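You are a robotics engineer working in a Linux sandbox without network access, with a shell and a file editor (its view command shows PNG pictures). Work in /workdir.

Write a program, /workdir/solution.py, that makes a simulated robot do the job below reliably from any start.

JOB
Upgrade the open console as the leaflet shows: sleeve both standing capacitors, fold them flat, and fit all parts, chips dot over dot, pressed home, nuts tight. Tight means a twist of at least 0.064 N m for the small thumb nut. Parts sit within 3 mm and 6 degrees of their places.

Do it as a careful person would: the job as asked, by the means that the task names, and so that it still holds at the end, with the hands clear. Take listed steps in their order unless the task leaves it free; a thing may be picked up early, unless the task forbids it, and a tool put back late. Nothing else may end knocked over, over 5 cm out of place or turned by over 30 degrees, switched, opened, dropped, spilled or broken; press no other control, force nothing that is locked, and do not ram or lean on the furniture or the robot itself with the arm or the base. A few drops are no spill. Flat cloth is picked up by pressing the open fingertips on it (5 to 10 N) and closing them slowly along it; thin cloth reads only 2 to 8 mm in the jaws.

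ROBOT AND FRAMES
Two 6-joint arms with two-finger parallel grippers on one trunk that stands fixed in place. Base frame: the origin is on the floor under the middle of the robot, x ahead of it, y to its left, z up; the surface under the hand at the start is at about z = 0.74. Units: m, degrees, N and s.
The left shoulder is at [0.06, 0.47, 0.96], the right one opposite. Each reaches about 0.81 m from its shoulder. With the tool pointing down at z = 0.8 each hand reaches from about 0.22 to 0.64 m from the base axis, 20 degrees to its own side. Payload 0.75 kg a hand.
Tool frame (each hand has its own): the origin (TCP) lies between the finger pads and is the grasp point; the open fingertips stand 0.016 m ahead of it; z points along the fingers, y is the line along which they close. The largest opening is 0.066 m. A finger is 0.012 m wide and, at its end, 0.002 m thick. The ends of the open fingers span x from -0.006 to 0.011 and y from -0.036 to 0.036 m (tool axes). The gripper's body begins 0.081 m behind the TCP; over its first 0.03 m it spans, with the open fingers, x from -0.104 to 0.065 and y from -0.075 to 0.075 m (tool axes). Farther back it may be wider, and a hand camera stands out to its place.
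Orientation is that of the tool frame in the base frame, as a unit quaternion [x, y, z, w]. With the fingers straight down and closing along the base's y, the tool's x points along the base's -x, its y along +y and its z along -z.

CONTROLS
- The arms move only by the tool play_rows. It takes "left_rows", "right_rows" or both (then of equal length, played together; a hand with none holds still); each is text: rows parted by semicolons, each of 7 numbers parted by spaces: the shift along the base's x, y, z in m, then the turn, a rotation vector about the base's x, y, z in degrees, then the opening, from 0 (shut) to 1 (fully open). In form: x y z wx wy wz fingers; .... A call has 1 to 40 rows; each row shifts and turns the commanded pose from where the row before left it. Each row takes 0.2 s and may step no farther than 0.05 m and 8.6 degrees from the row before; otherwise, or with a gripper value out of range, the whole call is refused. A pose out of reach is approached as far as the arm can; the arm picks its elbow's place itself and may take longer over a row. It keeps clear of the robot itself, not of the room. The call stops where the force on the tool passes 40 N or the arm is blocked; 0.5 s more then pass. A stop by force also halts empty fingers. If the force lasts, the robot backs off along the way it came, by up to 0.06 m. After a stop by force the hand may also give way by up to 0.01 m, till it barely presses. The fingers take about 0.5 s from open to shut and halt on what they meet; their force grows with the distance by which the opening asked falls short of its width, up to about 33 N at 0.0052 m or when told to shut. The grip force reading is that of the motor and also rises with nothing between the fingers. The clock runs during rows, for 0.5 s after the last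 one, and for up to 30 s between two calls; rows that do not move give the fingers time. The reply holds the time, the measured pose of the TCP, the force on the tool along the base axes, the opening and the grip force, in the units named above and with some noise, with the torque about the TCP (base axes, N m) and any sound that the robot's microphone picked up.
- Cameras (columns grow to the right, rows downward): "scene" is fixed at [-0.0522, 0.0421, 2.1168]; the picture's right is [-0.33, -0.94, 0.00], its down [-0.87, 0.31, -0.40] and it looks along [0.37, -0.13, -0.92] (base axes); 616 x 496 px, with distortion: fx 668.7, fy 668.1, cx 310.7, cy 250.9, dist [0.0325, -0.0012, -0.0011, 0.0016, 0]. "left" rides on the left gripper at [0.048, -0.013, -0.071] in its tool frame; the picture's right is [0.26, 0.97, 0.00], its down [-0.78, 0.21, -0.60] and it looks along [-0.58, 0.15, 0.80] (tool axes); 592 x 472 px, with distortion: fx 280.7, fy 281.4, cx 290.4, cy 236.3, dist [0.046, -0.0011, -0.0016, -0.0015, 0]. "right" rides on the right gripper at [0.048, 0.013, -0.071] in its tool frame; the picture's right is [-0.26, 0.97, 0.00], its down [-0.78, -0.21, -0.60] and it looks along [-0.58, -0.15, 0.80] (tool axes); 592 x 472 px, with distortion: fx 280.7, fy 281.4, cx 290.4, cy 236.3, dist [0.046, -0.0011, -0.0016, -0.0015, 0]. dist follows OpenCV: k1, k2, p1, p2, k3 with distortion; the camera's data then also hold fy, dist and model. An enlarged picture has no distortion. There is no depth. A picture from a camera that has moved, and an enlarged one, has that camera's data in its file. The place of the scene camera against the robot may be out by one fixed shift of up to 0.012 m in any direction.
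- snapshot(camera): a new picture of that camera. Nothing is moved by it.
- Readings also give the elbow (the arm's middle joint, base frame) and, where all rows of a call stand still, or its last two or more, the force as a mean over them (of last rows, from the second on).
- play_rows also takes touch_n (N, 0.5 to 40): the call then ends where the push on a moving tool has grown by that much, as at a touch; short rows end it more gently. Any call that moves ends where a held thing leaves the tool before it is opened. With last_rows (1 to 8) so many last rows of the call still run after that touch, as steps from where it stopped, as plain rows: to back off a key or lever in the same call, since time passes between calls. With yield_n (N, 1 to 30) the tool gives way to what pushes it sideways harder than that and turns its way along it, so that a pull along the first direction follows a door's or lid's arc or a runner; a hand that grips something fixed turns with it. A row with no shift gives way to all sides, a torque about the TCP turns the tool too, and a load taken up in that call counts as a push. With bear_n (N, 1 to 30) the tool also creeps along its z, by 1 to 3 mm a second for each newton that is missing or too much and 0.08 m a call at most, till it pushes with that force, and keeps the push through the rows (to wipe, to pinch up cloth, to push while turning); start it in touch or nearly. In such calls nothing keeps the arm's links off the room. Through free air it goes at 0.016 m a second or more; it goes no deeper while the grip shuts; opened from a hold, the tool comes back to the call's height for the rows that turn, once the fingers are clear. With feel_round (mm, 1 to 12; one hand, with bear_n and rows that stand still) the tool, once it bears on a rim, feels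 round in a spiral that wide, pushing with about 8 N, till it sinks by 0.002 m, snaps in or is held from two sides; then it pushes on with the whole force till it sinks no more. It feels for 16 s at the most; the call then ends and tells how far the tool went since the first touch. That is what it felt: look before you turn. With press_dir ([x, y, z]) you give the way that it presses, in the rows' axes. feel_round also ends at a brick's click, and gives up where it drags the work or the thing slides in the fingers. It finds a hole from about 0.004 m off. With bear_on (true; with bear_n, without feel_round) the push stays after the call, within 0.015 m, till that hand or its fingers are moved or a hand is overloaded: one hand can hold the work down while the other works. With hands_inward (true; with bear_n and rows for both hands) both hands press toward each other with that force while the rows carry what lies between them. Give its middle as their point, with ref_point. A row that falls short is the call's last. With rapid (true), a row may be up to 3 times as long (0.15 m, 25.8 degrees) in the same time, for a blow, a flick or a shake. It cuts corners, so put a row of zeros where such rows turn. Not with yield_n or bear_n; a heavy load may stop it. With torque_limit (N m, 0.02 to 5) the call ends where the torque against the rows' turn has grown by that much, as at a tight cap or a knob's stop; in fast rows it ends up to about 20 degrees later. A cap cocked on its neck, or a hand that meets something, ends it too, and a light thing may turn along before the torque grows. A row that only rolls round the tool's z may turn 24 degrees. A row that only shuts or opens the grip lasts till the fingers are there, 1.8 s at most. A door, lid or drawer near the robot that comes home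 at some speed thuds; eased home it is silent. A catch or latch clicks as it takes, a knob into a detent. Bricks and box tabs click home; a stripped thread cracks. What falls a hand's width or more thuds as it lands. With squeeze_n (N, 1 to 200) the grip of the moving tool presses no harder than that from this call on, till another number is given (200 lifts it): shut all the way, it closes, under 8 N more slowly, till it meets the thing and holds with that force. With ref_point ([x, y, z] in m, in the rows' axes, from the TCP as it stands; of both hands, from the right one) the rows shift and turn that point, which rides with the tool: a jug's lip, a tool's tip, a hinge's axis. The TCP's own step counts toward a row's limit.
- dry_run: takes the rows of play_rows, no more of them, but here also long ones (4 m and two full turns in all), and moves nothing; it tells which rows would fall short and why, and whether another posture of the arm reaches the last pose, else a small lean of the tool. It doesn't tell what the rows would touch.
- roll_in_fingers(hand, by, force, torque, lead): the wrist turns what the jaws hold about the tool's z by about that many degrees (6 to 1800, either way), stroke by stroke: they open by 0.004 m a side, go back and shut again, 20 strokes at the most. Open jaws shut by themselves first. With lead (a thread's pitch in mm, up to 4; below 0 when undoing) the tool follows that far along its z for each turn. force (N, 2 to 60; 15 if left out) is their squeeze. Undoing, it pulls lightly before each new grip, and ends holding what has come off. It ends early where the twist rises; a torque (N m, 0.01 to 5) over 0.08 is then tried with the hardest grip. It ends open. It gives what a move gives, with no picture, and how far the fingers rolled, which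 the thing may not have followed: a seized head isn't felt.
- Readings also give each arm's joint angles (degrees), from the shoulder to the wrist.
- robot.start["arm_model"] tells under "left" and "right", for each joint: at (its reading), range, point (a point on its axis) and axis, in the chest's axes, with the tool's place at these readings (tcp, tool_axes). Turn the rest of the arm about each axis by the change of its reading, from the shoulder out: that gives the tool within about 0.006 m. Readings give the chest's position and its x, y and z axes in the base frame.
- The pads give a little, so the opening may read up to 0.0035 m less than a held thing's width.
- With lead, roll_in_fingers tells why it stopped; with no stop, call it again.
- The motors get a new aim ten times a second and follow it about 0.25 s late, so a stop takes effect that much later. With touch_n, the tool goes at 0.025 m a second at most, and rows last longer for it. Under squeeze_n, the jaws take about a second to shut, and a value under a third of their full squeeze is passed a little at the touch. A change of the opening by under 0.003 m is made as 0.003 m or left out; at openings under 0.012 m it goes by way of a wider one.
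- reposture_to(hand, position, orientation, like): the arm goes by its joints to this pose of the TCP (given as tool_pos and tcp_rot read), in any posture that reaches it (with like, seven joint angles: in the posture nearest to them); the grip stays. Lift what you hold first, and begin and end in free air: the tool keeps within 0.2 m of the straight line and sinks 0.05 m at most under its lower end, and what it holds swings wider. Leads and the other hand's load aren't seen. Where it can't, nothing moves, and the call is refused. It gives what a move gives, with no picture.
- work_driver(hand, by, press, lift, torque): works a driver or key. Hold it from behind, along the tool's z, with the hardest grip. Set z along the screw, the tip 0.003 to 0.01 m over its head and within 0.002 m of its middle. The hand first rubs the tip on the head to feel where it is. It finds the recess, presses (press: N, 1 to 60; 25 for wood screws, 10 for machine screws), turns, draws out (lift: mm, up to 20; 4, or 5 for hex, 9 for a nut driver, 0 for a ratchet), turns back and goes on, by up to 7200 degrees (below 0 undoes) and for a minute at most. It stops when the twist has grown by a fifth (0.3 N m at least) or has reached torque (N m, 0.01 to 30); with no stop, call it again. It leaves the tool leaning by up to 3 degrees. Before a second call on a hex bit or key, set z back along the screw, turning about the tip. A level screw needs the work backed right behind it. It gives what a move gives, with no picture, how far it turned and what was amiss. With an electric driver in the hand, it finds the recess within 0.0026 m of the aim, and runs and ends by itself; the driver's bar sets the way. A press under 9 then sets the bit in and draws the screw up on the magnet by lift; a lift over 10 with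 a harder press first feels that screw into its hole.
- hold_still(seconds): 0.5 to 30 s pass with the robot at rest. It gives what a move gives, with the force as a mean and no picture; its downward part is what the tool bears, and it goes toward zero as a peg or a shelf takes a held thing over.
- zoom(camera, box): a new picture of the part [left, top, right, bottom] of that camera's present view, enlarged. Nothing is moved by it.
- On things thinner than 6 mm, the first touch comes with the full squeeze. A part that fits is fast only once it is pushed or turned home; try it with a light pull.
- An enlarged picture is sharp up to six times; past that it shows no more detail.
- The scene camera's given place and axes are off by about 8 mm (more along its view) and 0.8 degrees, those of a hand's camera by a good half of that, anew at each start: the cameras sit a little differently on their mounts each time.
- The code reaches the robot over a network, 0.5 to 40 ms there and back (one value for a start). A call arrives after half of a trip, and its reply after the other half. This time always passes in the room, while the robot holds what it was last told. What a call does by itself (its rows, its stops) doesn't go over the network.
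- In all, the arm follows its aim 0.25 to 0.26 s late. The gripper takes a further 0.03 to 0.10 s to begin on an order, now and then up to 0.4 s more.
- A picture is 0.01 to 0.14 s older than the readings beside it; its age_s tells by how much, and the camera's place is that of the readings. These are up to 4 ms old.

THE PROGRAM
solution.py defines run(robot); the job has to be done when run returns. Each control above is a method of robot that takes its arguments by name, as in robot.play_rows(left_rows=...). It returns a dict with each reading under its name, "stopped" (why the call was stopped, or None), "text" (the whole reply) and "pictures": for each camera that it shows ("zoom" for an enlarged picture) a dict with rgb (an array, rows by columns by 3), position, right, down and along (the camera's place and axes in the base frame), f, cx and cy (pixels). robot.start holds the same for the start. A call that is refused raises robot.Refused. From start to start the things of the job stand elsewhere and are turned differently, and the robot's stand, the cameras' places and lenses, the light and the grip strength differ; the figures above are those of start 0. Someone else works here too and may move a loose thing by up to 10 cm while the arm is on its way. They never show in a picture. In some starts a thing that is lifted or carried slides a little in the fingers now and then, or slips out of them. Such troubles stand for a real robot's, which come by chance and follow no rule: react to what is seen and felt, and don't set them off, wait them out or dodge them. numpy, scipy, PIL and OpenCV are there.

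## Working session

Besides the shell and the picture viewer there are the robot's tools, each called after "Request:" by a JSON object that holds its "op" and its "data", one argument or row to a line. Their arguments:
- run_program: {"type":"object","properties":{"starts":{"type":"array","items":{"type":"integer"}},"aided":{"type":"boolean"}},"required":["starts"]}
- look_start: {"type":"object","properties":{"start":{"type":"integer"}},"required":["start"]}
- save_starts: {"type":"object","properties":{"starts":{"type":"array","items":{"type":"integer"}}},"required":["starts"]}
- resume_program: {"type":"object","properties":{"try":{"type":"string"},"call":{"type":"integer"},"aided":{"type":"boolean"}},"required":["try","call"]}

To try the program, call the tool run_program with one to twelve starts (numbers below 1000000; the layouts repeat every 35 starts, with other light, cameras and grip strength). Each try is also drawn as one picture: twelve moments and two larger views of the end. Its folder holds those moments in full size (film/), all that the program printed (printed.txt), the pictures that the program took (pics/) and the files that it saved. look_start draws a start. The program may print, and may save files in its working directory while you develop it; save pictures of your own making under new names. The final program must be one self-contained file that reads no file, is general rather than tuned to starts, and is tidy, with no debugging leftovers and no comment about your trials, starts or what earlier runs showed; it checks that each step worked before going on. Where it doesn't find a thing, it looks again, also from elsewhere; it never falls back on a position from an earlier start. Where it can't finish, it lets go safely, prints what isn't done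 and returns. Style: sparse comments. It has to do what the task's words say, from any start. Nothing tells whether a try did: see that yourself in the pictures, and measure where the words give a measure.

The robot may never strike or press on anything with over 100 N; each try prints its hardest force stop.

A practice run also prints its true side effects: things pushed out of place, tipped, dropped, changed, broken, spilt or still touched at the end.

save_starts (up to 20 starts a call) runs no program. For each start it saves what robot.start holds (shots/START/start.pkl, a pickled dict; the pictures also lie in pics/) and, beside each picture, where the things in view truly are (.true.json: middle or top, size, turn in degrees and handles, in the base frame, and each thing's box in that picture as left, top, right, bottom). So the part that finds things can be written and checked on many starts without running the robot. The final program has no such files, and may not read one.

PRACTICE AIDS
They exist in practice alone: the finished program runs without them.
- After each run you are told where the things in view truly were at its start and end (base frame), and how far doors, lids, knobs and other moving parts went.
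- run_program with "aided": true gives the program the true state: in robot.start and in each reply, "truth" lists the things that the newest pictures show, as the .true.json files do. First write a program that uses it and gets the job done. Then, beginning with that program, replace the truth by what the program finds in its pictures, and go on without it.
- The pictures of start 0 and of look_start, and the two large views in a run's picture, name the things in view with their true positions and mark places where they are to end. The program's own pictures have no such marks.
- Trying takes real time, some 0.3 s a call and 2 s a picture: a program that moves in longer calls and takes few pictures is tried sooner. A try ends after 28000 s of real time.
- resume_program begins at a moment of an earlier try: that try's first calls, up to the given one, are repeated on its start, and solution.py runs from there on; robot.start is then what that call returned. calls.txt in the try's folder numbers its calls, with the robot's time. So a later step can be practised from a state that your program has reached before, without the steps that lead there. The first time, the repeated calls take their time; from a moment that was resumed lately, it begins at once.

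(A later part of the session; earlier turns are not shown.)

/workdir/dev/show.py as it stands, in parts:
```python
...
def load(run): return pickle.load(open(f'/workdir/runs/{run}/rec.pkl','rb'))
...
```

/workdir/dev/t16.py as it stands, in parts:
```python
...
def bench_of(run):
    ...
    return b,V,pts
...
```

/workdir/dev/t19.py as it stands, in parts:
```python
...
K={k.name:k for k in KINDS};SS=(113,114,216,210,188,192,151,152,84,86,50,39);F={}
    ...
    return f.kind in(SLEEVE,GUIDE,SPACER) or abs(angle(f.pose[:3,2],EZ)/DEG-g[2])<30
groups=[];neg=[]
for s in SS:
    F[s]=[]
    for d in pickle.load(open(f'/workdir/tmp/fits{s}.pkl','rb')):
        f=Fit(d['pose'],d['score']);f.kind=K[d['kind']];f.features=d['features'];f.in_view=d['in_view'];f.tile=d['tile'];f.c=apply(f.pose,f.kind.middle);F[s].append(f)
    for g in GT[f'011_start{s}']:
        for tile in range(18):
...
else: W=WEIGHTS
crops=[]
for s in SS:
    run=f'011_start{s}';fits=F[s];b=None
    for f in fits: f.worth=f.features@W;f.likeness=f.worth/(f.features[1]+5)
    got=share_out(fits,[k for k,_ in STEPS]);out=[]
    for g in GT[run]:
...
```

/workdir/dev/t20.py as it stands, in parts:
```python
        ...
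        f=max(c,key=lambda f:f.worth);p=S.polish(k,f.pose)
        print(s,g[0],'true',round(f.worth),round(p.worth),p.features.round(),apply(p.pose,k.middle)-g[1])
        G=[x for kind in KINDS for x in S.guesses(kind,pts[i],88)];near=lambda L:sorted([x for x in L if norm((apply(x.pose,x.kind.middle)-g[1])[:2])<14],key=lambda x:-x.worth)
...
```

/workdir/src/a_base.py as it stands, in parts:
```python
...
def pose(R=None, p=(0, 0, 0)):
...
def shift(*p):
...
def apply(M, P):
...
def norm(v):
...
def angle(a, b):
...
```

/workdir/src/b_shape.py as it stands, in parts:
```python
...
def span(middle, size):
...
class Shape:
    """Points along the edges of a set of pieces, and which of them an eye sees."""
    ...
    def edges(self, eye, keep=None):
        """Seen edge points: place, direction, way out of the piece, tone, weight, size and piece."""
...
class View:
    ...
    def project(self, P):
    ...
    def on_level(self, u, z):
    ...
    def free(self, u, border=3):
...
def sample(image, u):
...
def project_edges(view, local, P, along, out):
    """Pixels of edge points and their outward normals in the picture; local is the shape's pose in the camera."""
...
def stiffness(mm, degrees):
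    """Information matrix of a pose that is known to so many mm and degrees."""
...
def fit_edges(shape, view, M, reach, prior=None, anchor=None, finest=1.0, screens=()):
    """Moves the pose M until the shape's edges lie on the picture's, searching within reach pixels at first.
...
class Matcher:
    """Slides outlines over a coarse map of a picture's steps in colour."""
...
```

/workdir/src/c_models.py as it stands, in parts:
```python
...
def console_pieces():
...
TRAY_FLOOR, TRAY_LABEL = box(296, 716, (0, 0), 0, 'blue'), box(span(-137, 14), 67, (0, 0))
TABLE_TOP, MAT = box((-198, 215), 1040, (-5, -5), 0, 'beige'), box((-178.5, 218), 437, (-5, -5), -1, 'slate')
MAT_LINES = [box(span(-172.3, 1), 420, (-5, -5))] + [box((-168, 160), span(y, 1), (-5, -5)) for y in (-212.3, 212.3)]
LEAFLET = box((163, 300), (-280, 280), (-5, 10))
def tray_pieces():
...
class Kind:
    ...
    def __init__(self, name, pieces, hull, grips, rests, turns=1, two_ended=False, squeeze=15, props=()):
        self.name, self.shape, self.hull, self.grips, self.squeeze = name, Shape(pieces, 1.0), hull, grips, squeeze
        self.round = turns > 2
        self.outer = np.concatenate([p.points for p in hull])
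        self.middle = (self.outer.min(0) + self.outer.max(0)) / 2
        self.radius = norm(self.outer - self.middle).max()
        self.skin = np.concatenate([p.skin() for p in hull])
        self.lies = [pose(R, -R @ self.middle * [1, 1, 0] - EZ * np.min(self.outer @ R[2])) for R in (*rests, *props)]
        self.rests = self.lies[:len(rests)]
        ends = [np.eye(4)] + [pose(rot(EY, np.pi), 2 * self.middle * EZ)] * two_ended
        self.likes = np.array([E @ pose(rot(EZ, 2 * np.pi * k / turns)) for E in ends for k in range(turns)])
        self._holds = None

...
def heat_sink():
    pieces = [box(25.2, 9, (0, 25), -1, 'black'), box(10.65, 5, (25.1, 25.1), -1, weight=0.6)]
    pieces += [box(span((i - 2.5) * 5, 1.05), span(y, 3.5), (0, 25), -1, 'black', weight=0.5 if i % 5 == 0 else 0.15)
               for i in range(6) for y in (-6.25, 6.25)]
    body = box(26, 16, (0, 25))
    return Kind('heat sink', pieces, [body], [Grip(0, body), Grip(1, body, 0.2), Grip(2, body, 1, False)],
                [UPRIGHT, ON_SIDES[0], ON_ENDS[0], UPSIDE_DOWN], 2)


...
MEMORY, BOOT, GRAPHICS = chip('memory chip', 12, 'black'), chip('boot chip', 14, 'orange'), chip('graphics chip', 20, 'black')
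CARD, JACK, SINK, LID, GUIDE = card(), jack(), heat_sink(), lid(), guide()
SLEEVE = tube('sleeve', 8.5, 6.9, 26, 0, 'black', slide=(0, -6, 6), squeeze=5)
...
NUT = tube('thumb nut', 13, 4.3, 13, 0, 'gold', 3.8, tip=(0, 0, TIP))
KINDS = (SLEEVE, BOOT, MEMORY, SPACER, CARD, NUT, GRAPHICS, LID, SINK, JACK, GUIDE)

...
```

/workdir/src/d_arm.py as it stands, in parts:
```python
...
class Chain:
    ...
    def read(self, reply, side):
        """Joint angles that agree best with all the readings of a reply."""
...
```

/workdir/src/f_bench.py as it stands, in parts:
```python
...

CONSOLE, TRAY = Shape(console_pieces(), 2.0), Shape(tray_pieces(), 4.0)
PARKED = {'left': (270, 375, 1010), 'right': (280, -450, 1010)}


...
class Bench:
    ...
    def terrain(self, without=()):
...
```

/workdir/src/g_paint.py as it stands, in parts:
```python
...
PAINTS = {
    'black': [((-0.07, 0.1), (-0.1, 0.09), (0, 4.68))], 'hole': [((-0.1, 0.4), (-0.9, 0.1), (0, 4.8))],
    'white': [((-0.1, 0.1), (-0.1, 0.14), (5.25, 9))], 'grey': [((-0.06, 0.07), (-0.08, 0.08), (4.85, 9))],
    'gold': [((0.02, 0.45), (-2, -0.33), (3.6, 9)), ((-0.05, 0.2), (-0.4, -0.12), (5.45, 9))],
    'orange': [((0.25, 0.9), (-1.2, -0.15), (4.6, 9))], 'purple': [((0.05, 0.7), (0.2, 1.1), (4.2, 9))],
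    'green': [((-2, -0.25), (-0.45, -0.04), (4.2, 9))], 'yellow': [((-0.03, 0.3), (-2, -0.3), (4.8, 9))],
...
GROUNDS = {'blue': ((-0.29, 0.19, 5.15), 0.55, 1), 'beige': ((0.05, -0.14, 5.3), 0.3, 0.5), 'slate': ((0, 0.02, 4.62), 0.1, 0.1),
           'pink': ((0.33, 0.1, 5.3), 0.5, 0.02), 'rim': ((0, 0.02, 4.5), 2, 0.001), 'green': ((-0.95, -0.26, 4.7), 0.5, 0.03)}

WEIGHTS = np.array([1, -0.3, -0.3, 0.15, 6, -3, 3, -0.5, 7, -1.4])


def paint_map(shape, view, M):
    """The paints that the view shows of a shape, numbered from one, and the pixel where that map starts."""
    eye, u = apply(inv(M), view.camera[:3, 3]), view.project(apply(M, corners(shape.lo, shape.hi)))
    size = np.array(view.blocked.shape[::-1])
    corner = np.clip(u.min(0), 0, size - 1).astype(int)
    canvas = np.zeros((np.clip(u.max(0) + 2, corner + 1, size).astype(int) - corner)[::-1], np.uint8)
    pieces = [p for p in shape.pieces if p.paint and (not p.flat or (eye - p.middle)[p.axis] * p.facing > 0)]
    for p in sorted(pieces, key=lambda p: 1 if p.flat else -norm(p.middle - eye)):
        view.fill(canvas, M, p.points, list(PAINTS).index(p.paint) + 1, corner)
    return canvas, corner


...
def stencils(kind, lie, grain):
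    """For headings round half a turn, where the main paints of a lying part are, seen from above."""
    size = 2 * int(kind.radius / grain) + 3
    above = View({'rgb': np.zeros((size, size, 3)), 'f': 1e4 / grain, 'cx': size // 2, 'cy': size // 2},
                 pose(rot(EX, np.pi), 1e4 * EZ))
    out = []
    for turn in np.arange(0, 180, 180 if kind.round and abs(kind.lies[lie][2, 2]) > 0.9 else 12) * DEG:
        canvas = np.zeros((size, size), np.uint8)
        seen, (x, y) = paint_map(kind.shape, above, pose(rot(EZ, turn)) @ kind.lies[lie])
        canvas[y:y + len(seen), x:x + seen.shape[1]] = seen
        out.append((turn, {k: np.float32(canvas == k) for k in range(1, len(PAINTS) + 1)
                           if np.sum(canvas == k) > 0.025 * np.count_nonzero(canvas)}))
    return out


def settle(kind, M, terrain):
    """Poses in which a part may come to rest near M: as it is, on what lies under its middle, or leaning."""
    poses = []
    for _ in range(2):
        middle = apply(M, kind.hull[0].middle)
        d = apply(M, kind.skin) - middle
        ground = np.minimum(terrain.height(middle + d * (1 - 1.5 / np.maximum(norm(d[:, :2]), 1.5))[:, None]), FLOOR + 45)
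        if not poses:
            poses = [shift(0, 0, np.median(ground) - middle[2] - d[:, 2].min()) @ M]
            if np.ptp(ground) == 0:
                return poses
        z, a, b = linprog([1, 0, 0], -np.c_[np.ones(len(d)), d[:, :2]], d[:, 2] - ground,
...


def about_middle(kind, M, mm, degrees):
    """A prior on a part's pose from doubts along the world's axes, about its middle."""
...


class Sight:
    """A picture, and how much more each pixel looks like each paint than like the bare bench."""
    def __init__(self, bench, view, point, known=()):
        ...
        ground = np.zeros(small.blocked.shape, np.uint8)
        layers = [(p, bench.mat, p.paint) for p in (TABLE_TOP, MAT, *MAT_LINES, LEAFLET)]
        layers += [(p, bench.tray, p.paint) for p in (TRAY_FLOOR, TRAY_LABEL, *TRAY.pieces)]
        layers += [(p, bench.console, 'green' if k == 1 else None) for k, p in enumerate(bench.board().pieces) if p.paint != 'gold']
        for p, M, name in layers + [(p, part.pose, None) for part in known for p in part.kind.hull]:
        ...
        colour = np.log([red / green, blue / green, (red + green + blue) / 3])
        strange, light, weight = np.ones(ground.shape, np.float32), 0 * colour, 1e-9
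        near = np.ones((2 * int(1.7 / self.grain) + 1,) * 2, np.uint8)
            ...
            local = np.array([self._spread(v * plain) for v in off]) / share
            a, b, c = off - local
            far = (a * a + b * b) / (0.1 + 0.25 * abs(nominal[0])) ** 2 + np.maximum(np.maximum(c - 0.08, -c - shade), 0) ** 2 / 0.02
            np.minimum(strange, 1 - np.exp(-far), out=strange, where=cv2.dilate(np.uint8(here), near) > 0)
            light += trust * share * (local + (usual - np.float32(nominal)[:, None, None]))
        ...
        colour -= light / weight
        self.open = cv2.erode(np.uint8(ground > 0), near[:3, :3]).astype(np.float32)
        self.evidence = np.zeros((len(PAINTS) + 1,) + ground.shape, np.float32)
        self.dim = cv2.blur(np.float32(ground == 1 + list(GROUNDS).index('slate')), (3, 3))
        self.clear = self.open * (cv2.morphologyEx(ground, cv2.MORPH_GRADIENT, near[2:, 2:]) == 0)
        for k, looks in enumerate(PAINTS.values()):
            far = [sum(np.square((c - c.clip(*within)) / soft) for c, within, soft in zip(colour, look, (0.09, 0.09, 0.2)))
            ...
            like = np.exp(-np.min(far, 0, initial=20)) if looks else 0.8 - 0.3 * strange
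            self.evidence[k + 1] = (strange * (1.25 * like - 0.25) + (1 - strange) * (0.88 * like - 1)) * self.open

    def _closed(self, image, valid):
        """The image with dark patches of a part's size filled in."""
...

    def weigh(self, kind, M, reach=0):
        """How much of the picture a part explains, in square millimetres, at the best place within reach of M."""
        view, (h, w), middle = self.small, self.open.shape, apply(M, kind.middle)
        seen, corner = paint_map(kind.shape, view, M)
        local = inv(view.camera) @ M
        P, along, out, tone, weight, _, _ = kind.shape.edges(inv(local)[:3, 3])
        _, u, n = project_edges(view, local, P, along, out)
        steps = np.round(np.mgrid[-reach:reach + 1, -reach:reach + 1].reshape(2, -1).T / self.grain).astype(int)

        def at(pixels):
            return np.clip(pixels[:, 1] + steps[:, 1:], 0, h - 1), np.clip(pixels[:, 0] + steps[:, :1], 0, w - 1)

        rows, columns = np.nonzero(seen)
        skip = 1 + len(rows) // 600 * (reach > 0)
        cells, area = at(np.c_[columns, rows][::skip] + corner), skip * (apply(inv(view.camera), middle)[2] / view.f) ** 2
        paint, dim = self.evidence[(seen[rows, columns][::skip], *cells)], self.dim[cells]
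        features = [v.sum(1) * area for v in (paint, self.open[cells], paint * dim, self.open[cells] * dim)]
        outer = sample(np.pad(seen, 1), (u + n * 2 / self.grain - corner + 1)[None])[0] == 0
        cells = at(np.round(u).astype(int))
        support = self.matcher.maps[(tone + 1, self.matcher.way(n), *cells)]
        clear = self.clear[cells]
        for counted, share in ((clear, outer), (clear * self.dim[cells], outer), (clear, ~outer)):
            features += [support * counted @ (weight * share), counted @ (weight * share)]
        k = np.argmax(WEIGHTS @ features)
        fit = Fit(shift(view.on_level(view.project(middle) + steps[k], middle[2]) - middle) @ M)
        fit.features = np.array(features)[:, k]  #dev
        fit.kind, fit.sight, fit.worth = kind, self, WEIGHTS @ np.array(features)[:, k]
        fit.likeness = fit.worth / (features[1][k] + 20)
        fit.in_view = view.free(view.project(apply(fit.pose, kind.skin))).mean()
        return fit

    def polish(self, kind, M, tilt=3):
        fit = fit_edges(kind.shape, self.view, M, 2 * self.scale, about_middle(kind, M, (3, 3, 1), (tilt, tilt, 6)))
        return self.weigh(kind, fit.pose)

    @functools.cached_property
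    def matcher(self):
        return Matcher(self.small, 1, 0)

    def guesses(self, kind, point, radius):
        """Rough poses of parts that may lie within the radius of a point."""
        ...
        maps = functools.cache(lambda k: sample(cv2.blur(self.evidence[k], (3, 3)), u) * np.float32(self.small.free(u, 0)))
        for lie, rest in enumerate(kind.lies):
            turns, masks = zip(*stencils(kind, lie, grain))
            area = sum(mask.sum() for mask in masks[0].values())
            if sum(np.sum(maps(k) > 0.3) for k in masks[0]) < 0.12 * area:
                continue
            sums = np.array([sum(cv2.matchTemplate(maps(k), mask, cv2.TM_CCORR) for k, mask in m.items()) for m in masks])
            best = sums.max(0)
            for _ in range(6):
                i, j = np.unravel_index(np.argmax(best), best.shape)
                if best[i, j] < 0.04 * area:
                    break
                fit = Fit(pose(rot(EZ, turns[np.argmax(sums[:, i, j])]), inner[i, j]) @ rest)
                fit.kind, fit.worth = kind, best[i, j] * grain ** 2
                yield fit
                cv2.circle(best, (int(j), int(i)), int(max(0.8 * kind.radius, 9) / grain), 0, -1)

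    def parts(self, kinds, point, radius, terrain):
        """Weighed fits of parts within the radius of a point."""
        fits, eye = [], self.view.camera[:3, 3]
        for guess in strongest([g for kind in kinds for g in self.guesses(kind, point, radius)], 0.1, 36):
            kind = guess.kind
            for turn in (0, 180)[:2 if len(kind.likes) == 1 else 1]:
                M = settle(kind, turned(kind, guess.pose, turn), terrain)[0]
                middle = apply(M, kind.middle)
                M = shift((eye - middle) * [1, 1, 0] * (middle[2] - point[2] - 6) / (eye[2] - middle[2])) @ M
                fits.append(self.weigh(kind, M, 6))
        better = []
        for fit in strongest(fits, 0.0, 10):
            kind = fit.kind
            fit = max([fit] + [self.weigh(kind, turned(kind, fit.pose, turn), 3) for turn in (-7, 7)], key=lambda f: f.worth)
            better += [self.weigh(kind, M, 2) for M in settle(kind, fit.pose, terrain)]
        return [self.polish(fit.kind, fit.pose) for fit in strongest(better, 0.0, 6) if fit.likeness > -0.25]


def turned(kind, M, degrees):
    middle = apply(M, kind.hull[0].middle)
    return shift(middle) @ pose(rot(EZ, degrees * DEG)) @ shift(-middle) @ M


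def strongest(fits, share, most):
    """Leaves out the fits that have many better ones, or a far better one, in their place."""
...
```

```bash
cd /workdir; cp src/g_paint.py tmp/g_paint_old.py; python3 - <<'E'
s=open('src/g_paint.py').read()
a=s.index("WEIGHTS = np");b=s.index("def paint_map")
s=s[:a].rstrip()+"\nOUTLINE = len(PAINTS) + 1\n\n\n"+s[b:]
s=s.replace('''"""For headings round half a turn, where the main paints of a lying part are, seen from above."""''','''"""For each heading, where the main paints and the outline of a lying part are, seen from above."""''')
s=s.replace('''    for turn in np.arange(0, 180, 180 if kind.round and abs(kind.lies[lie][2, 2]) > 0.9 else 12) * DEG:''','''    for turn in np.arange(0, 360 if kind is JACK else 180, 180 if kind.round and abs(kind.lies[lie][2, 2]) > 0.9 else 12) * DEG:''')
s=s.replace('''        out.append((turn, {k: np.float32(canvas == k) for k in range(1, len(PAINTS) + 1)
                           if np.sum(canvas == k) > 0.025 * np.count_nonzero(canvas)}))
''','''        masks = {k: np.float32(canvas == k) for k in range(1, OUTLINE) if np.sum(canvas == k) > 0.025 * np.count_nonzero(canvas)}
        if 1 in masks:
            masks[OUTLINE] = np.float32(canvas > 0) - cv2.erode(np.float32(canvas > 0), cv2.getStructuringElement(cv2.MORPH_CROSS, (3, 3)))
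        out.append((turn, masks))
''')
s=s.replace('''        self.open = cv2.erode(np.uint8(ground > 0), near[:3, :3]).astype(np.float32)
        self.evidence = np.zeros((len(PAINTS) + 1,) + ground.shape, np.float32)
        self.dim = cv2.blur(np.float32(ground == 1 + list(GROUNDS).index('slate')), (3, 3))
        self.clear = self.open * (cv2.morphologyEx(ground, cv2.MORPH_GRADIENT, near[2:, 2:]) == 0)
''','''        self.open = cv2.erode(np.uint8(ground > 0), near[:3, :3], borderValue=0).astype(np.float32)
        self.evidence = np.zeros((OUTLINE + 1,) + ground.shape, np.float32)
        dim = cv2.blur(np.float32(ground == 1 + list(GROUNDS).index('slate')), (3, 3))
        clear = self.open * (cv2.morphologyEx(ground, cv2.MORPH_GRADIENT, near[2:, 2:]) == 0)
        self.matcher = Matcher(small, 1, 0)
        self.rewards = np.array([clear * (6 + 3 * dim), 7 * clear]), np.array([clear * (3 + 0.5 * dim), 1.4 * clear])
        self.evidence[OUTLINE] = clear * dim * (4 * self.matcher.maps[1].max(0) - 1)
        self.gains = np.zeros_like(self.evidence)
''')
s=s.replace('''(0.88 * like - 1)) * self.open
''','''(0.88 * like - 1)) * self.open
            self.gains[k + 1] = self.evidence[k + 1] * (1 - 0.3 * dim) - self.open * (0.3 - 0.15 * dim)
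''')
a=s.index("    def weigh(");b=s.index("    def polish(")
s=s[:a]+'''    def weigh(self, kind, M, reach=0):
        """How much of the picture a part explains, in square millimetres, at the best place within reach of M."""
        view, (h, w), middle = self.small, self.open.shape, apply(M, kind.middle)
        seen, corner = paint_map(kind.sketch, view, M)
        local = inv(view.camera) @ M
        P, along, out, tone, weight, _, _ = kind.sketch.edges(inv(local)[:3, 3])
        _, u, n = project_edges(view, local, P, along, out)
        ticks = np.unique(np.round(np.linspace(-reach, reach, min(2 * reach + 1, 9)) / self.grain)).astype(np.int32)

        def at(x, y):
            x, y = np.clip(np.int32(x) + ticks[:, None], 0, w - 1), np.clip(np.int32(y) + ticks[:, None], 0, h - 1)
            return (x + w * y[:, None]).reshape(len(ticks) ** 2, -1)

        rows, columns = np.nonzero(seen)
        skip = 1 + len(rows) // 500 * (reach > 0)
        rows, columns = rows[::skip], columns[::skip]
        cells, area = at(columns + corner[0], rows + corner[1]), skip * (apply(inv(view.camera), middle)[2] / view.f) ** 2
        worth = area * self.gains.take(cells + h * w * np.int32(seen[rows, columns])).sum(1)
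        inner = sample(np.pad(seen, 1), (u + n * 2 / self.grain - corner + 1)[None])[0] > 0
        marks = at(*np.round(u).T)
        support = self.matcher.maps.take(marks + h * w * np.int32((tone + 1) * Matcher.WAYS + self.matcher.way(n)))
        reward, toll = (v.take(marks + h * w * np.int32(inner)) for v in self.rewards)
        worth += (support * reward - toll) @ weight * kind.sketch.step
        k = np.argmax(worth)
        step = ticks[[k % len(ticks), k // len(ticks)]]
        fit = Fit(shift(view.on_level(view.project(middle) + step, middle[2]) - middle) @ M)
        fit.kind, fit.sight, fit.worth = kind, self, worth[k]
        fit.likeness = worth[k] / (area * self.open.take(cells[k]).sum() + 20)
        return fit

'''+s[b:]
s=s.replace('''        return self.weigh(kind, fit.pose)

    @functools.cached_property
    def matcher(self):
        return Matcher(self.small, 1, 0)
''','''        fit = self.weigh(kind, fit.pose)
        fit.in_view = self.small.free(self.small.project(apply(fit.pose, kind.skin))).mean()
        return fit
''')
s=s.replace("seen, (x, y) = paint_map(kind.shape,","seen, (x, y) = paint_map(kind.sketch,")
a=s.index("        for lie, rest in enumerate(kind.lies):");b=s.index("def turned(")
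s=s[:a]+'''        for lie, rest in enumerate(kind.lies):
            turns, masks = zip(*stencils(kind, lie, grain))
            area = sum(mask.sum() for k, mask in masks[0].items() if k != OUTLINE)
            if sum(np.sum(maps(k) > 0.3) for k in masks[0]) < 0.12 * area:
                continue
            sums = np.array([sum(cv2.matchTemplate(maps(k), mask, cv2.TM_CCORR) for k, mask in m.items() if maps(k).any())
                             for m in masks])
            best = sums.max(0)
            for _ in range(5):
                i, j = np.unravel_index(np.argmax(best), best.shape)
                if best[i, j] < 0.08 * area:
                    break
                fit = Fit(pose(rot(EZ, turns[np.argmax(sums[:, i, j])]), inner[i, j]) @ rest)
                fit.kind, fit.worth = kind, best[i, j] * grain ** 2
                yield fit
                cv2.circle(best, (int(j), int(i)), int(max(0.8 * kind.radius, 9) / grain), 0, -1)

    def parts(self, kinds, point, radius, terrain):
        """Weighed fits of parts within the radius of a point."""
        fits, eye = [], self.view.camera[:3, 3]
        for guess in strongest([g for kind in kinds for g in self.guesses(kind, point, radius)], 0.1, 36):
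            kind = guess.kind
            for turn in (0, 180)[:2 if len(kind.likes) == 1 and kind is not JACK else 1]:
                M = settle(kind, turned(kind, guess.pose, turn), terrain, False)[0]
                middle, top = apply(M, kind.middle), apply(M, kind.outer)[:, 2].max()
                above = 0.5 * (middle[2] + top) - point[2] - 6
                fits.append(self.weigh(kind, shift((eye - middle) * [1, 1, 0] * above / (eye[2] - middle[2])) @ M, 7))
        better = []
        for fit in strongest([f for f in fits if f.likeness > -0.2], 0.0, 8):
            kind = fit.kind
            fit = max([self.weigh(kind, turned(kind, fit.pose, turn), 3) for turn in (-7, 0, 7)], key=lambda f: f.worth)
            if fit.likeness > -0.1:
                better += [self.weigh(kind, M, 2) for M in settle(kind, fit.pose, terrain)]
        return [self.polish(fit.kind, fit.pose) for fit in strongest([f for f in better if f.likeness > 0.02], 0.0, 5)]


'''+s[b:]
s=s.replace("def settle(kind, M, terrain):","def settle(kind, M, terrain, lean=True):").replace("if np.ptp(ground) == 0:","if np.ptp(ground) == 0 or not lean:")
open('src/g_paint.py','w').write(s)
s=open('src/c_models.py').read()
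s=s.replace("        self.round = turns > 2\n","        self.round, self.sketch = turns > 2, Shape([p for p in pieces if p.paint or p.weight > 0.9], 1.0 if turns > 2 else 1.5)\n")
open('src/c_models.py','w').write(s)
E
cat > dev/t18.py <<'E'
from t16 import *
for s in sys.argv[1:]:
    run=f'011_start{s}';b,V,pts=bench_of(run);t=time.time();land=b.terrain();fits=[]
    for i,(v,p) in enumerate(zip(V,pts)):
        for f in Sight(b,v,p).parts(KINDS,p,88,land): fits.append(dict(kind=f.kind.name,pose=f.pose,worth=f.worth,likeness=f.likeness,in_view=f.in_view,tile=i))
    pickle.dump(fits,open(f'/workdir/tmp/fits{s}.pkl','wb'));print(s,len(fits),round(time.time()-t),end='; ')
E
python3 - <<'E'
s=open('/workdir/dev/t19.py').read()
a=s.index("groups=[]");b=s.index("crops=[]")
s=s[:a]+'''for s in SS:
    F[s]=[]
    for d in pickle.load(open(f'/workdir/tmp/fits{s}.pkl','rb')):
        f=Fit(d['pose']);f.__dict__.update(d);f.kind=K[d['kind']];f.c=apply(f.pose,f.kind.middle);F[s].append(f)
'''+s[b:]
s=s.replace("    for f in fits: f.worth=f.features@W;f.likeness=f.worth/(f.features[1]+5)\n","")
open('/workdir/dev/t19.py','w').write(s)
E
cat dev/det.sh; cd dev; export OMP_NUM_THREADS=1; (python3 t18.py 113 114 216 210 188 192 & python3 t18.py 151 152 84 86 50 39; wait); python3 t19.py x | cut -c1-200
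```

```text
cd /workdir/dev; export OMP_NUM_THREADS=1; python3 t18.py 113 114 216 210 188 192 > ../tmp/a.txt 2>&1 & python3 t18.py 151 152 84 86 50 39 > ../tmp/b.txt 2>&1; wait; tail -n 3 ../tmp/a.txt; python3 t19.py fit | grep -v lowest
151 235 39; 152 253 35; 84 305 42; 86 251 38; 50 321 47; 39 208 34; 113 286 44; 114 229 39; 216 350 43; 210 469 58; 188 239 37; 192 287 40; 113 MISS thumb nut 0 [('thumb', 297, 178, 1, 1.0), ('thumb', 288, 2, 1, 1.0)]
113 lowest [('heat ', 158, 0.28), ('cartr', 1439, 0.65)]
114 MISS heat sink 0 [('heat ', 168, 178, 1, 1.0), ('heat ', 168, 2, 1, 1.0)]
114 lowest [('heat ', 168, 0.36), ('cartr', 1094, 0.49)]
216 MISS heat sink 0 [('sleev', 251, 89, 8, 1.0), ('heat ', 191, 1, 3, 1.0)]
216 MISS jack block 0 [('boot ', 78, 89, 14, 1.0)]
216 lowest [('heat ', 195, 0.36), ('cartr', 1193, 0.55)]
210 MISS heat sink 0 [('sleev', 186, 90, 8, 1.0)]
210   extra heat sink 233 1.05
210 lowest [('cartr', 1504, 0.68), ('modul', 1261, 0.71)]
188 MISS sleeve 90 [('memor', 142, 90, 12, 1.0)]
188 MISS heat sink 0 [('heat ', 403, 179, 2, 1.0), ('heat ', 398, 1, 2, 1.0)]
188 MISS thumb nut 0 [('thumb', 278, 178, 1, 1.0), ('thumb', 278, 2, 1, 1.0)]
188   extra boot chip 554 0.83
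188   extra sleeve 186 0.83
188 lowest [('jack ', 887, 0.61), ('heat ', 403, 0.62)]
192 MISS heat sink 0 [('sleev', 161, 90, 8, 1.0), ('heat ', 106, 1, 2, 1.0)]
192   extra spacer 296 1.9
192   extra boot chip 254 0.4
192 lowest [('heat ', 107, 0.21), ('boot ', 254, 0.4)]
151 MISS memory chip 0 [('heat ', 34, 91, 15, 1.0), ('memor', 7, 1, 0, 1.0)]
151   extra memory chip 87 0.2
151 lowest [('memor', 87, 0.2), ('heat ', 253, 0.37)]
152 MISS heat sink 0 [('heat ', 190, 178, 1, 1.0), ('heat ', 168, 3, 1, 1.0)]
152 lowest [('heat ', 190, 0.31), ('memor', 290, 0.51)]
84 MISS heat sink 0 [('heat ', 323, 89, 2, 1.0)]
84 MISS memory chip 0 [('memor', 102, 90, 10, 0.6)]
84   extra memory chip 175 0.76
84 lowest [('cartr', 1154, 0.52), ('heat ', 323, 0.62)]
86 MISS heat sink 0 [('sleev', 209, 90, 8, 1.0), ('heat ', 160, 1, 1, 1.0)]
86 MISS graphics chip 0 [('graph', 253, 1, 1, 1.0), ('graph', 253, 1, 1, 1.0)]
86   extra graphics chip 273 0.5
86 lowest [('heat ', 164, 0.35), ('graph', 273, 0.5)]
50 MISS jack block 90 [('boot ', 263, 85, 11, 1.0)]
50   extra jack block 200 0.27
50   extra spacer 40 0.5
50 lowest [('jack ', 200, 0.27), ('space', 40, 0.5)]
39 MISS graphics chip 16 [('boot ', 153, 179, 11, 1.0)]
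39   extra thumb nut 177 0.88
39   extra graphics chip 109 0.28
39 lowest [('graph', 109, 0.28), ('heat ', 238, 0.41)]
```

View /workdir/tmp/m.jpg

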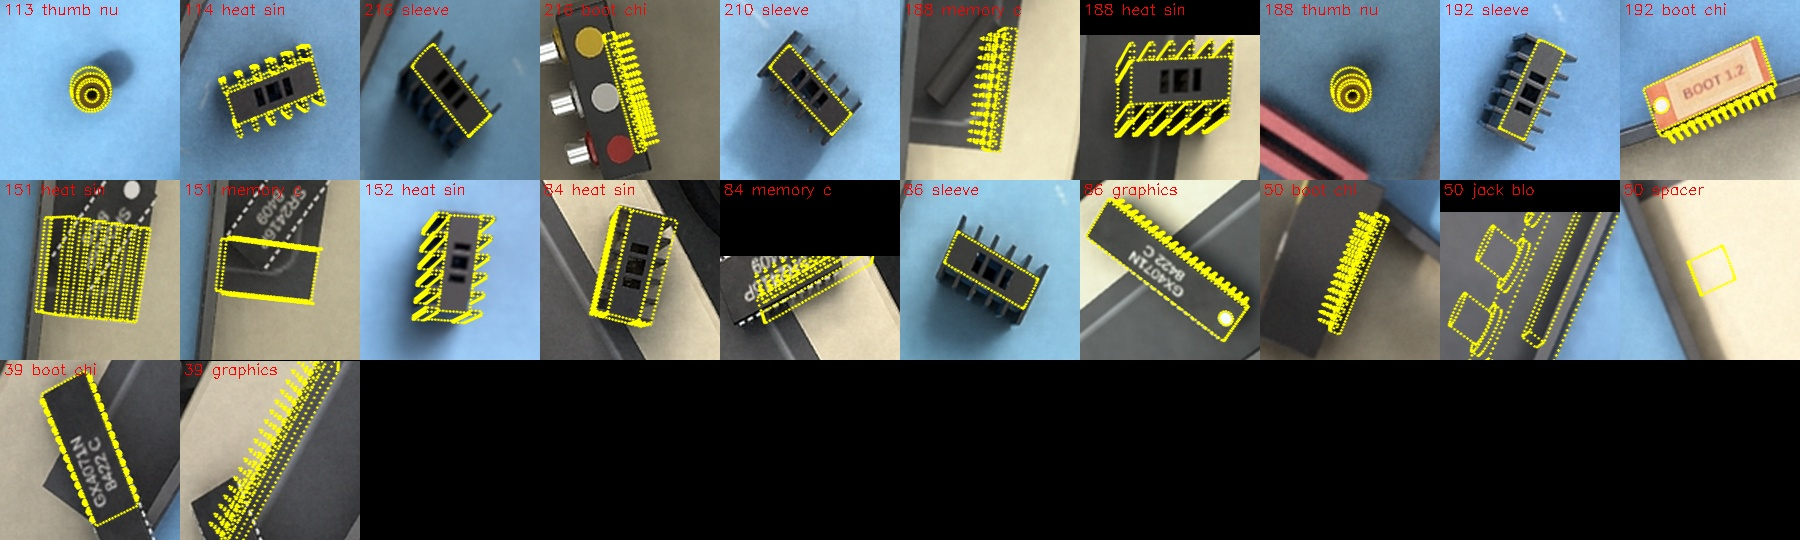

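```bash
cd /workdir/dev; export OMP_NUM_THREADS=1; sed -i 's/p.features.round(),//' t20.py; python3 t20.py 216:jack 50:jack 188:sleeve 151:mem 84:mem 39:graph 210:heat | cut -c1-260; cat > t23.py <<'E'
from t16 import *
import g_paint
K={k.name:k for k in KINDS};rows=[]
for a in sys.argv[1:]:
    s,name=a.split(':');run=f'011_start{s}';b,V,pts=bench_of(run)
    for g in [g for g in GT[run] if g[0].startswith(name)]:
        i=np.argmin([norm((p-g[1])[:2]) for p in pts]);S=Sight(b,V[i],pts[i]);u=S.small.project(g[1]).astype(int);r=int(36/S.grain)
        cr=lambda im:cv2.resize(np.pad(im,((r,r),(r,r),(0,0)))[max(u[1],0):max(u[1],0)+2*r,max(u[0],0):max(u[0],0)+2*r],(160,160))
        gr=lambda m:np.repeat(np.uint8(np.clip(128+127*m,0,255))[...,None],3,2)
        rows.append(np.vstack([cr(S.small.rgb[...,::-1]),cr(gr(S.gains[1])),cr(gr(S.evidence[OUTLINE]/2))]))
cv2.imwrite('/workdir/tmp/m.jpg',np.hstack(rows))
E
python3 t23.py 216:jack 50:jack 188:sleeve 151:mem 39:graph 210:heat 192:heat 86:heat
```

```text
216 jack block true 469 669 [-0.78 -0.87 -0.64]
   guesses 42 [('modu', 546, 0, 4, 6), ('modu', 534, 180, 4, 6)] own [(7, ('jack', 291, 0, 3, 6)), (14, ('jack', 142, 180, 3, 6))]
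50 jack block true -184 -142 [ 0.56  1.09 -0.48]
   guesses 27 [('grap', 520, 0, 8, 85), ('jack', 366, 180, 4, 83)] own [(1, ('jack', 366, 180, 4, 83)), (4, ('jack', 229, 105, 1, 23)), (16, ('jack', 143, 90, 3, 9))]
188 sleeve true 48 120 [-0.37 -1.19 -0.03]
   guesses 20 [('jack', 469, 105, 5, 58), ('jack', 407, 180, 12, 89)] own [(12, ('slee', 195, 90, 12, 28))]
188 sleeve true 270 287 [-0.23 -1.2  -0.05]
   guesses 4 [('slee', 214, 90, 3, 4), ('memo', 129, 90, 3, 86)] own [(0, ('slee', 214, 90, 3, 4))]
151 memory chip true 55 19 [-0.    0.03 -0.14]
   guesses 30 [('memo', 265, 0, 2, 3), ('grap', 263, 0, 3, 3)] own [(0, ('memo', 265, 0, 2, 3)), (12, ('memo', 182, 180, 2, 3)), (15, ('memo', 159, 90, 2, 39)), (16, ('memo', 157, 90, 9, 39)), (23, ('memo', 105, 90, 6, 15)), (24, ('memo', 94, 0, 13, 39)), (27,
151 memory chip true 366 464 [ 0.6  -0.81 -0.61]
   guesses 12 [('memo', 282, 0, 2, 2), ('memo', 179, 180, 2, 2)] own [(0, ('memo', 282, 0, 2, 2)), (1, ('memo', 179, 180, 2, 2)), (7, ('memo', 80, 90, 2, 2)), (8, ('memo', 79, 90, 2, 10))]
84 memory chip true 65 76 [0.96 0.73 0.04]
   guesses 21 [('grap', 241, 0, 11, 23), ('memo', 231, 0, 5, 11)] own [(1, ('memo', 231, 0, 5, 11)), (12, ('memo', 171, 180, 6, 11)), (17, ('memo', 158, 90, 8, 11)), (19, ('memo', 141, 90, 8, 1))]
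84 memory chip true 549 614 [ 1.14  1.05 -0.13]
   guesses 25 [('memo', 420, 0, 3, 1), ('memo', 333, 180, 2, 1)] own [(0, ('memo', 420, 0, 3, 1)), (1, ('memo', 333, 180, 2, 1)), (9, ('memo', 155, 0, 13, 1)), (12, ('memo', 123, 90, 1, 1)), (13, ('memo', 120, 90, 5, 1)), (19, ('memo', 58, 90, 11, 12)), (21, (
39 graphics chip true 129 138 [-1.64  0.56 -0.2 ]
   guesses 32 [('grap', 334, 0, 3, 4), ('memo', 269, 0, 10, 4)] own [(0, ('grap', 334, 0, 3, 4)), (5, ('grap', 209, 180, 1, 4)), (20, ('grap', 96, 90, 12, 28))]
210 heat sink true 19 11 [0.69 0.87 0.14]
   guesses 11 [('slee', 197, 90, 2, 90), ('heat', 191, 0, 3, 7)] own [(1, ('heat', 191, 0, 3, 7)), (2, ('heat', 191, 180, 3, 7)), (3, ('heat', 185, 90, 4, 90))]
```

View /workdir/tmp/m.jpg

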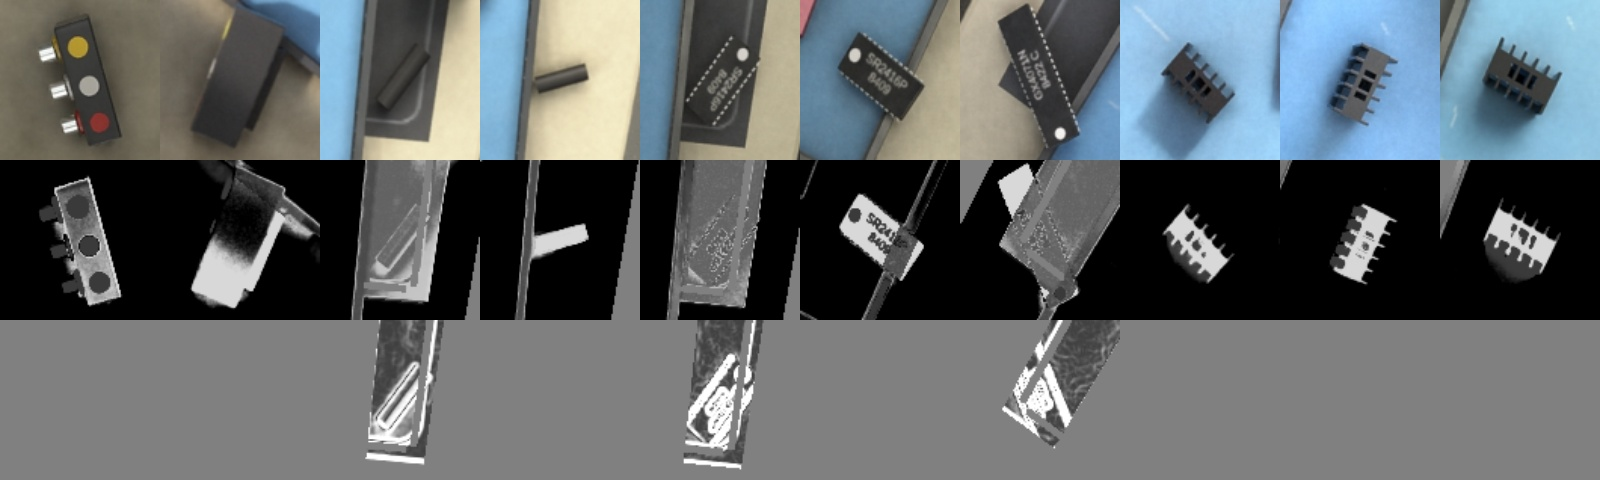

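```bash
cd /workdir; python3 - <<'E'
s=open('src/g_paint.py').read()
s=s.replace("'black': [((-0.07, 0.1), (-0.1, 0.09), (0, 4.68))], 'hole'","'black': [((-0.07, 0.1), (-0.1, 0.09), (0, 4.72)), ((-0.4, 0.15), (-0.2, 0.3), (0, 4.1))],\n    'hole'")
s=s.replace('''        layers = [(p, bench.mat, p.paint) for p in (TABLE_TOP, MAT, *MAT_LINES, LEAFLET)]
        layers += [(p, bench.tray, p.paint) for p in (TRAY_FLOOR, TRAY_LABEL, *TRAY.pieces)]
''','''        tray, mat = (fit_edges(shape, view, M, 4 * self.scale, stiffness((1, 1, 0.1), (0.02, 0.02, 0.1)), finest=2).pose
                     for shape, M in ((TRAY, bench.tray), (MAT_EDGE, bench.mat)))
        layers = [(p, mat, p.paint) for p in (TABLE_TOP, MAT, *MAT_LINES, LEAFLET)]
        layers += [(p, tray, p.paint) for p in (TRAY_FLOOR, TRAY_LABEL, *TRAY.pieces)]
''')
s=s.replace("strange, light, weight = np.ones(ground.shape, np.float32), 0 * colour, 1e-9","strange, dim, light, weight = np.ones(ground.shape, np.float32), np.zeros(ground.shape, np.float32), 0 * colour, 1e-9")
s=s.replace('''            a, b, c = off - local
''','''            a, b, c = off - local
            dim += here * (1 if k == 2 else np.clip((4.95 - usual[2] - local[2]) / 0.5, 0, 0.8) * (k < 2))
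''')
s=s.replace("        dim = cv2.blur(np.float32(ground == 1 + list(GROUNDS).index('slate')), (3, 3))\n","")
s=s.replace("self.evidence[k + 1] * (1 - 0.3 * dim) - self.open * (0.3 - 0.15 * dim)","self.evidence[k + 1] * (1 - 0.4 * dim) - self.open * (0.25 - 0.2 * dim)")
open('src/g_paint.py','w').write(s)
s=open('src/c_models.py').read()
s=s.replace("""    pieces += [box(span((i - 2.5) * 5, 1.05), span(y, 3.5), (0, 25), -1, 'black', weight=0.5 if i % 5 == 0 else 0.15)
               for i in range(6) for y in (-6.25, 6.25)]
""","""    pieces += [box(span((i - 2.5) * 5, 1.05), span(y, 3.5), (0, 25), -1, 'black', weight=0.5 if i % 5 == 0 else 0.15)
               for i in range(6) for y in (-6.25, 6.25)]
""")
s=s.replace("Shape([p for p in pieces if p.paint or p.weight > 0.9], 1.0 if turns > 2 else 1.5)","Shape([p for p in pieces if p.paint or p.weight > 0.55], 1.0 if turns > 2 else 1.5)")
open('src/c_models.py','w').write(s)
s=open('src/f_bench.py').read()
s=s.replace("CONSOLE, TRAY = Shape(console_pieces(), 2.0), Shape(tray_pieces(), 4.0)\n","CONSOLE, TRAY = Shape(console_pieces(), 2.0), Shape(tray_pieces(), 4.0)\nMAT_EDGE = Shape([MAT, box(300, 720, (-5, 5), weight=0), box((150, 400), 600, (-5, 5), weight=0)], 4.0)\n")
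open('src/f_bench.py','w').write(s)
E
cd dev; export OMP_NUM_THREADS=1; python3 t23.py 216:jack 50:jack 188:sleeve 151:mem 39:graph 210:heat 192:heat 86:heat;  python3 t20.py 216:jack 50:jack 188:sleeve 151:mem 84:mem 39:graph 210:heat 192:heat | grep true
```

```text
216 jack block true 727 956 [-0.76 -0.86 -0.64]
50 jack block true 172 238 [ 0.56  1.09 -0.48]
188 sleeve true 65 132 [-0.37 -1.19 -0.03]
188 sleeve true 286 302 [-0.23 -1.2  -0.05]
151 memory chip true 112 71 [-0.    0.03 -0.14]
151 memory chip true 406 507 [ 0.62 -0.82 -0.62]
84 memory chip true 75 82 [0.96 0.73 0.04]
84 memory chip true 593 652 [ 1.14  1.05 -0.13]
39 graphics chip true 169 195 [-1.64  0.56 -0.2 ]
210 heat sink true 144 163 [0.69 0.87 0.14]
192 heat sink true 283 305 [-0.35  1.49 -0.09]
```

```bash
cd /workdir; python3 - <<'E'
s=open('src/c_models.py').read()
s=s.replace("Shape([p for p in pieces if p.paint or p.weight > 0.55], 1.0 if turns > 2 else 1.5)","Shape([p for p in pieces if p.paint or p.weight > 0.55 or p.weight == 0.25], 1.0 if turns > 2 else 1.5)")
open('src/c_models.py','w').write(s)
E
cd dev; export OMP_NUM_THREADS=1; python3 t20.py 151:mem 84:mem 39:graph | grep true; cat > t24.py <<'E'
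from t16 import *
import g_paint
K={k.name:k for k in KINDS}
for a in sys.argv[1:]:
    s,name=a.split(':');run=f'011_start{s}';b,V,pts=bench_of(run);land=b.terrain()
    for g in [g for g in GT[run] if g[0].startswith(name)]:
        k=K[g[0]];i=np.argmin([norm((p-g[1])[:2]) for p in pts]);S=Sight(b,V[i],pts[i]);w=S.weigh
        def weigh(kind,M,reach=0):
            f=w(kind,M,reach)
            if kind is k and norm((apply(f.pose,k.middle)-g[1])[:2])<12: print('  ',reach,round(f.worth),round(f.likeness,2),apply(f.pose,k.middle)-g[1],round(angle(f.pose[:3,2],EZ)/DEG))
            return f
        S.weigh=weigh;print(a,g[1]-pts[i]);S.parts(KINDS,pts[i],88,land)
E
python3 t24.py 216:jack 210:heat | head -50
```

```text
151 memory chip true 136 150 [-0.    0.03 -0.14]
151 memory chip true 396 503 [ 0.62 -0.82 -0.62]
84 memory chip true 84 129 [0.98 0.74 0.06]
84 memory chip true 620 656 [ 1.14  1.05 -0.13]
39 graphics chip true 173 238 [-1.64  0.56 -0.2 ]
216:jack [ -1.85 -37.01   8.  ]
   7 -114 -0.07 [ 1.08 -0.61 -0.15] 90
   7 -260 -0.2 [-0.52 -2.91  0.5 ] 180
   7 132 0.1 [-1.   -0.91  0.5 ] 0
   3 -256 -0.19 [-0.54 -0.18  0.5 ] 0
   3 132 0.1 [-1.   -0.91  0.5 ] 0
   3 988 0.72 [-0.89 -0.78  0.5 ] 0
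   2 913 0.67 [-0.89 -0.78  0.5 ] 0
   0 917 0.66 [-0.74 -0.76 -0.21] 2
210:heat [20.06 -9.04 12.  ]
   7 53 0.12 [1.81 2.84 0.5 ] 0
   7 -148 -0.18 [ 3.55  4.52 -4.  ] 90
   7 111 0.2 [1.85 1.08 1.  ] 90
   7 59 0.13 [1.81 2.84 0.5 ] 180
   3 122 0.27 [1.26 1.06 0.5 ] 0
   3 58 0.13 [1.2  2.21 0.5 ] 0
   3 -61 -0.13 [1.73 4.57 0.5 ] 0
   2 136 0.31 [1.26 1.06 0.5 ] 0
   3 69 0.12 [2.45 1.71 1.  ] 90
   3 147 0.27 [1.22 1.03 1.  ] 90
   3 204 0.36 [-0.04  0.93  1.  ] 90
   2 274 0.49 [0.59 0.98 1.  ] 90
   3 101 0.23 [1.26 1.06 0.5 ] 180
   3 63 0.14 [1.2  2.21 0.5 ] 180
   3 -50 -0.11 [1.78 3.41 0.5 ] 180
   2 137 0.31 [1.86 1.69 0.5 ] 180
   0 271 0.51 [0.77 0.93 1.24] 90
   0 185 0.43 [0.84 1.   0.82] 178
```

View /workdir/tmp/m.jpg

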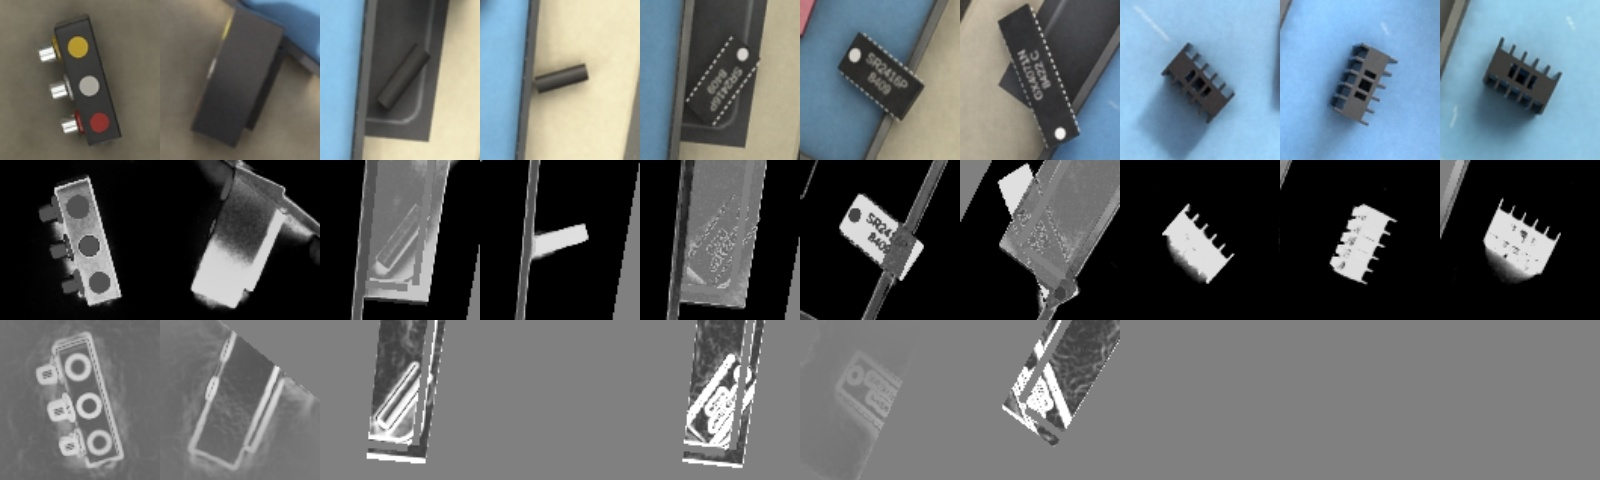

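```bash
cd /workdir; python3 - <<'E'
s=open('src/g_paint.py').read()
s=s.replace("stiffness((1, 1, 0.1), (0.02, 0.02, 0.1)), finest=2)","stiffness((3, 3, 0.1), (0.02, 0.02, 0.1)), finest=1.5)")
s=s.replace("        self.matcher = Matcher(small, 1, 0)\n","        self.matchers = Matcher(small, 1, 0), Matcher(small, 3, 0)\n")
s=s.replace("self.matcher.maps[1].max(0)","self.matchers[0].maps[1].max(0)")
s=s.replace('''        support = self.matcher.maps.take(marks + h * w * np.int32((tone + 1) * Matcher.WAYS + self.matcher.way(n)))
''','''        matcher = self.matchers[reach > 3]
        y, x = (v // int(matcher.stride) for v in np.divmod(marks, w))
        support = matcher.maps[tone + 1, matcher.way(n), y, x]
''')
s=s.replace('''        fit.kind, fit.sight, fit.worth = kind, self, worth[k]
        fit.likeness = worth[k] / (area''','''        fit.kind, fit.sight, fit.worth = kind, self, min(worth[k], worth[k] * odds(kind, M))
        fit.likeness = fit.worth / (area''')
s=s.replace('''def about_middle(''','''def odds(kind, M):
    """Less than one for a way of lying that is rare for the kind."""
    if kind in (SLEEVE, JACK) or M[2, 2] > 0.7:
        return 1.0
    return 0.95 if kind in CHIPS and M[2, 2] < -0.7 else 0.6


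def about_middle(''',1)
open('src/g_paint.py','w').write(s)
s=open('src/c_models.py').read()
s=s.replace("KINDS = (SLEEVE,","CHIPS = (BOOT, MEMORY, GRAPHICS)\nKINDS = (SLEEVE,")
open('src/c_models.py','w').write(s)
s=open('src/f_bench.py').read()
s=s.replace("MAT_EDGE = Shape([MAT, box(","MAT_EDGE = Shape([MAT, *MAT_LINES, box(")
open('src/f_bench.py','w').write(s)
E
cd dev; export OMP_NUM_THREADS=1; (python3 t18.py 113 114 216 210 188 192 & python3 t18.py 151 152 84 86 50 39; wait); python3 t19.py x | cut -c1-200; cp ../tmp/m.jpg ../tmp/m1.jpg;  python3 t23.py 188:sleeve 151:mem 39:graph 84:mem 86:graph 216:sleeve; cd ..; python3 -c "
import cv2,numpy as np
a=cv2.imread('tmp/m1.jpg');b=cv2.imread('tmp/m.jpg');b=np.pad(b,((0,0),(0,max(0,a.shape[1]-b.shape[1])),(0,0)))[:,:a.shape[1]];cv2.imwrite('tmp/m.jpg',np.vstack([a,b]))"
```

```text
151 239 45; 152 236 37; 84 285 47; 86 303 47; 50 273 48; 39 205 41; 113 317 54; 114 238 43; 216 348 50; 210 429 62; 188 235 40; 192 257 41; 113 lowest [('cartr', 1548, 0.7), ('heat ', 481, 0.71)]
114 lowest [('cartr', 1204, 0.54), ('heat ', 293, 0.63)]
216 MISS graphics chip 180 [('graph', 726, 3, 1, 1.0), ('graph', 699, 179, 2, 1.0)]
216 lowest [('cartr', 1301, 0.6), ('jack ', 917, 0.66)]
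210 lowest [('heat ', 252, 0.59), ('cartr', 1614, 0.73)]
188 MISS sleeve 90 [('sleev', 51, 90, 15, 1.0)]
188   extra boot chip 568 0.85
188   extra sleeve 75 0.33
188 lowest [('sleev', 75, 0.33), ('heat ', 481, 0.74)]
192   extra boot chip 325 0.51
192   extra spacer 297 1.9
192 lowest [('boot ', 325, 0.51), ('memor', 336, 0.58)]
151 lowest [('memor', 130, 0.23), ('cartr', 1365, 0.62)]
152 lowest [('memor', 352, 0.63), ('cartr', 1366, 0.67)]
84 MISS heat sink 0 [('memor', 291, 179, 8, 1.0)]
84 MISS memory chip 0 [('memor', 113, 1, 4, 0.7)]
84 lowest [('memor', 291, 0.57), ('cartr', 1264, 0.57)]
86 MISS sleeve 90 [('sleev', 185, 90, 3, 1.0), ('sleev', 183, 90, 2, 1.0)]
86 lowest [('graph', 362, 0.41), ('modul', 1380, 0.69)]
50   extra spacer 22 0.28
50 lowest [('jack ', 248, 0.15), ('space', 22, 0.28)]
39 MISS sleeve 90 [('memor', 96, 151, 8, 1.0)]
39   extra thumb nut 123 0.59
39 lowest [('graph', 476, 0.56), ('thumb', 123, 0.59)]
```

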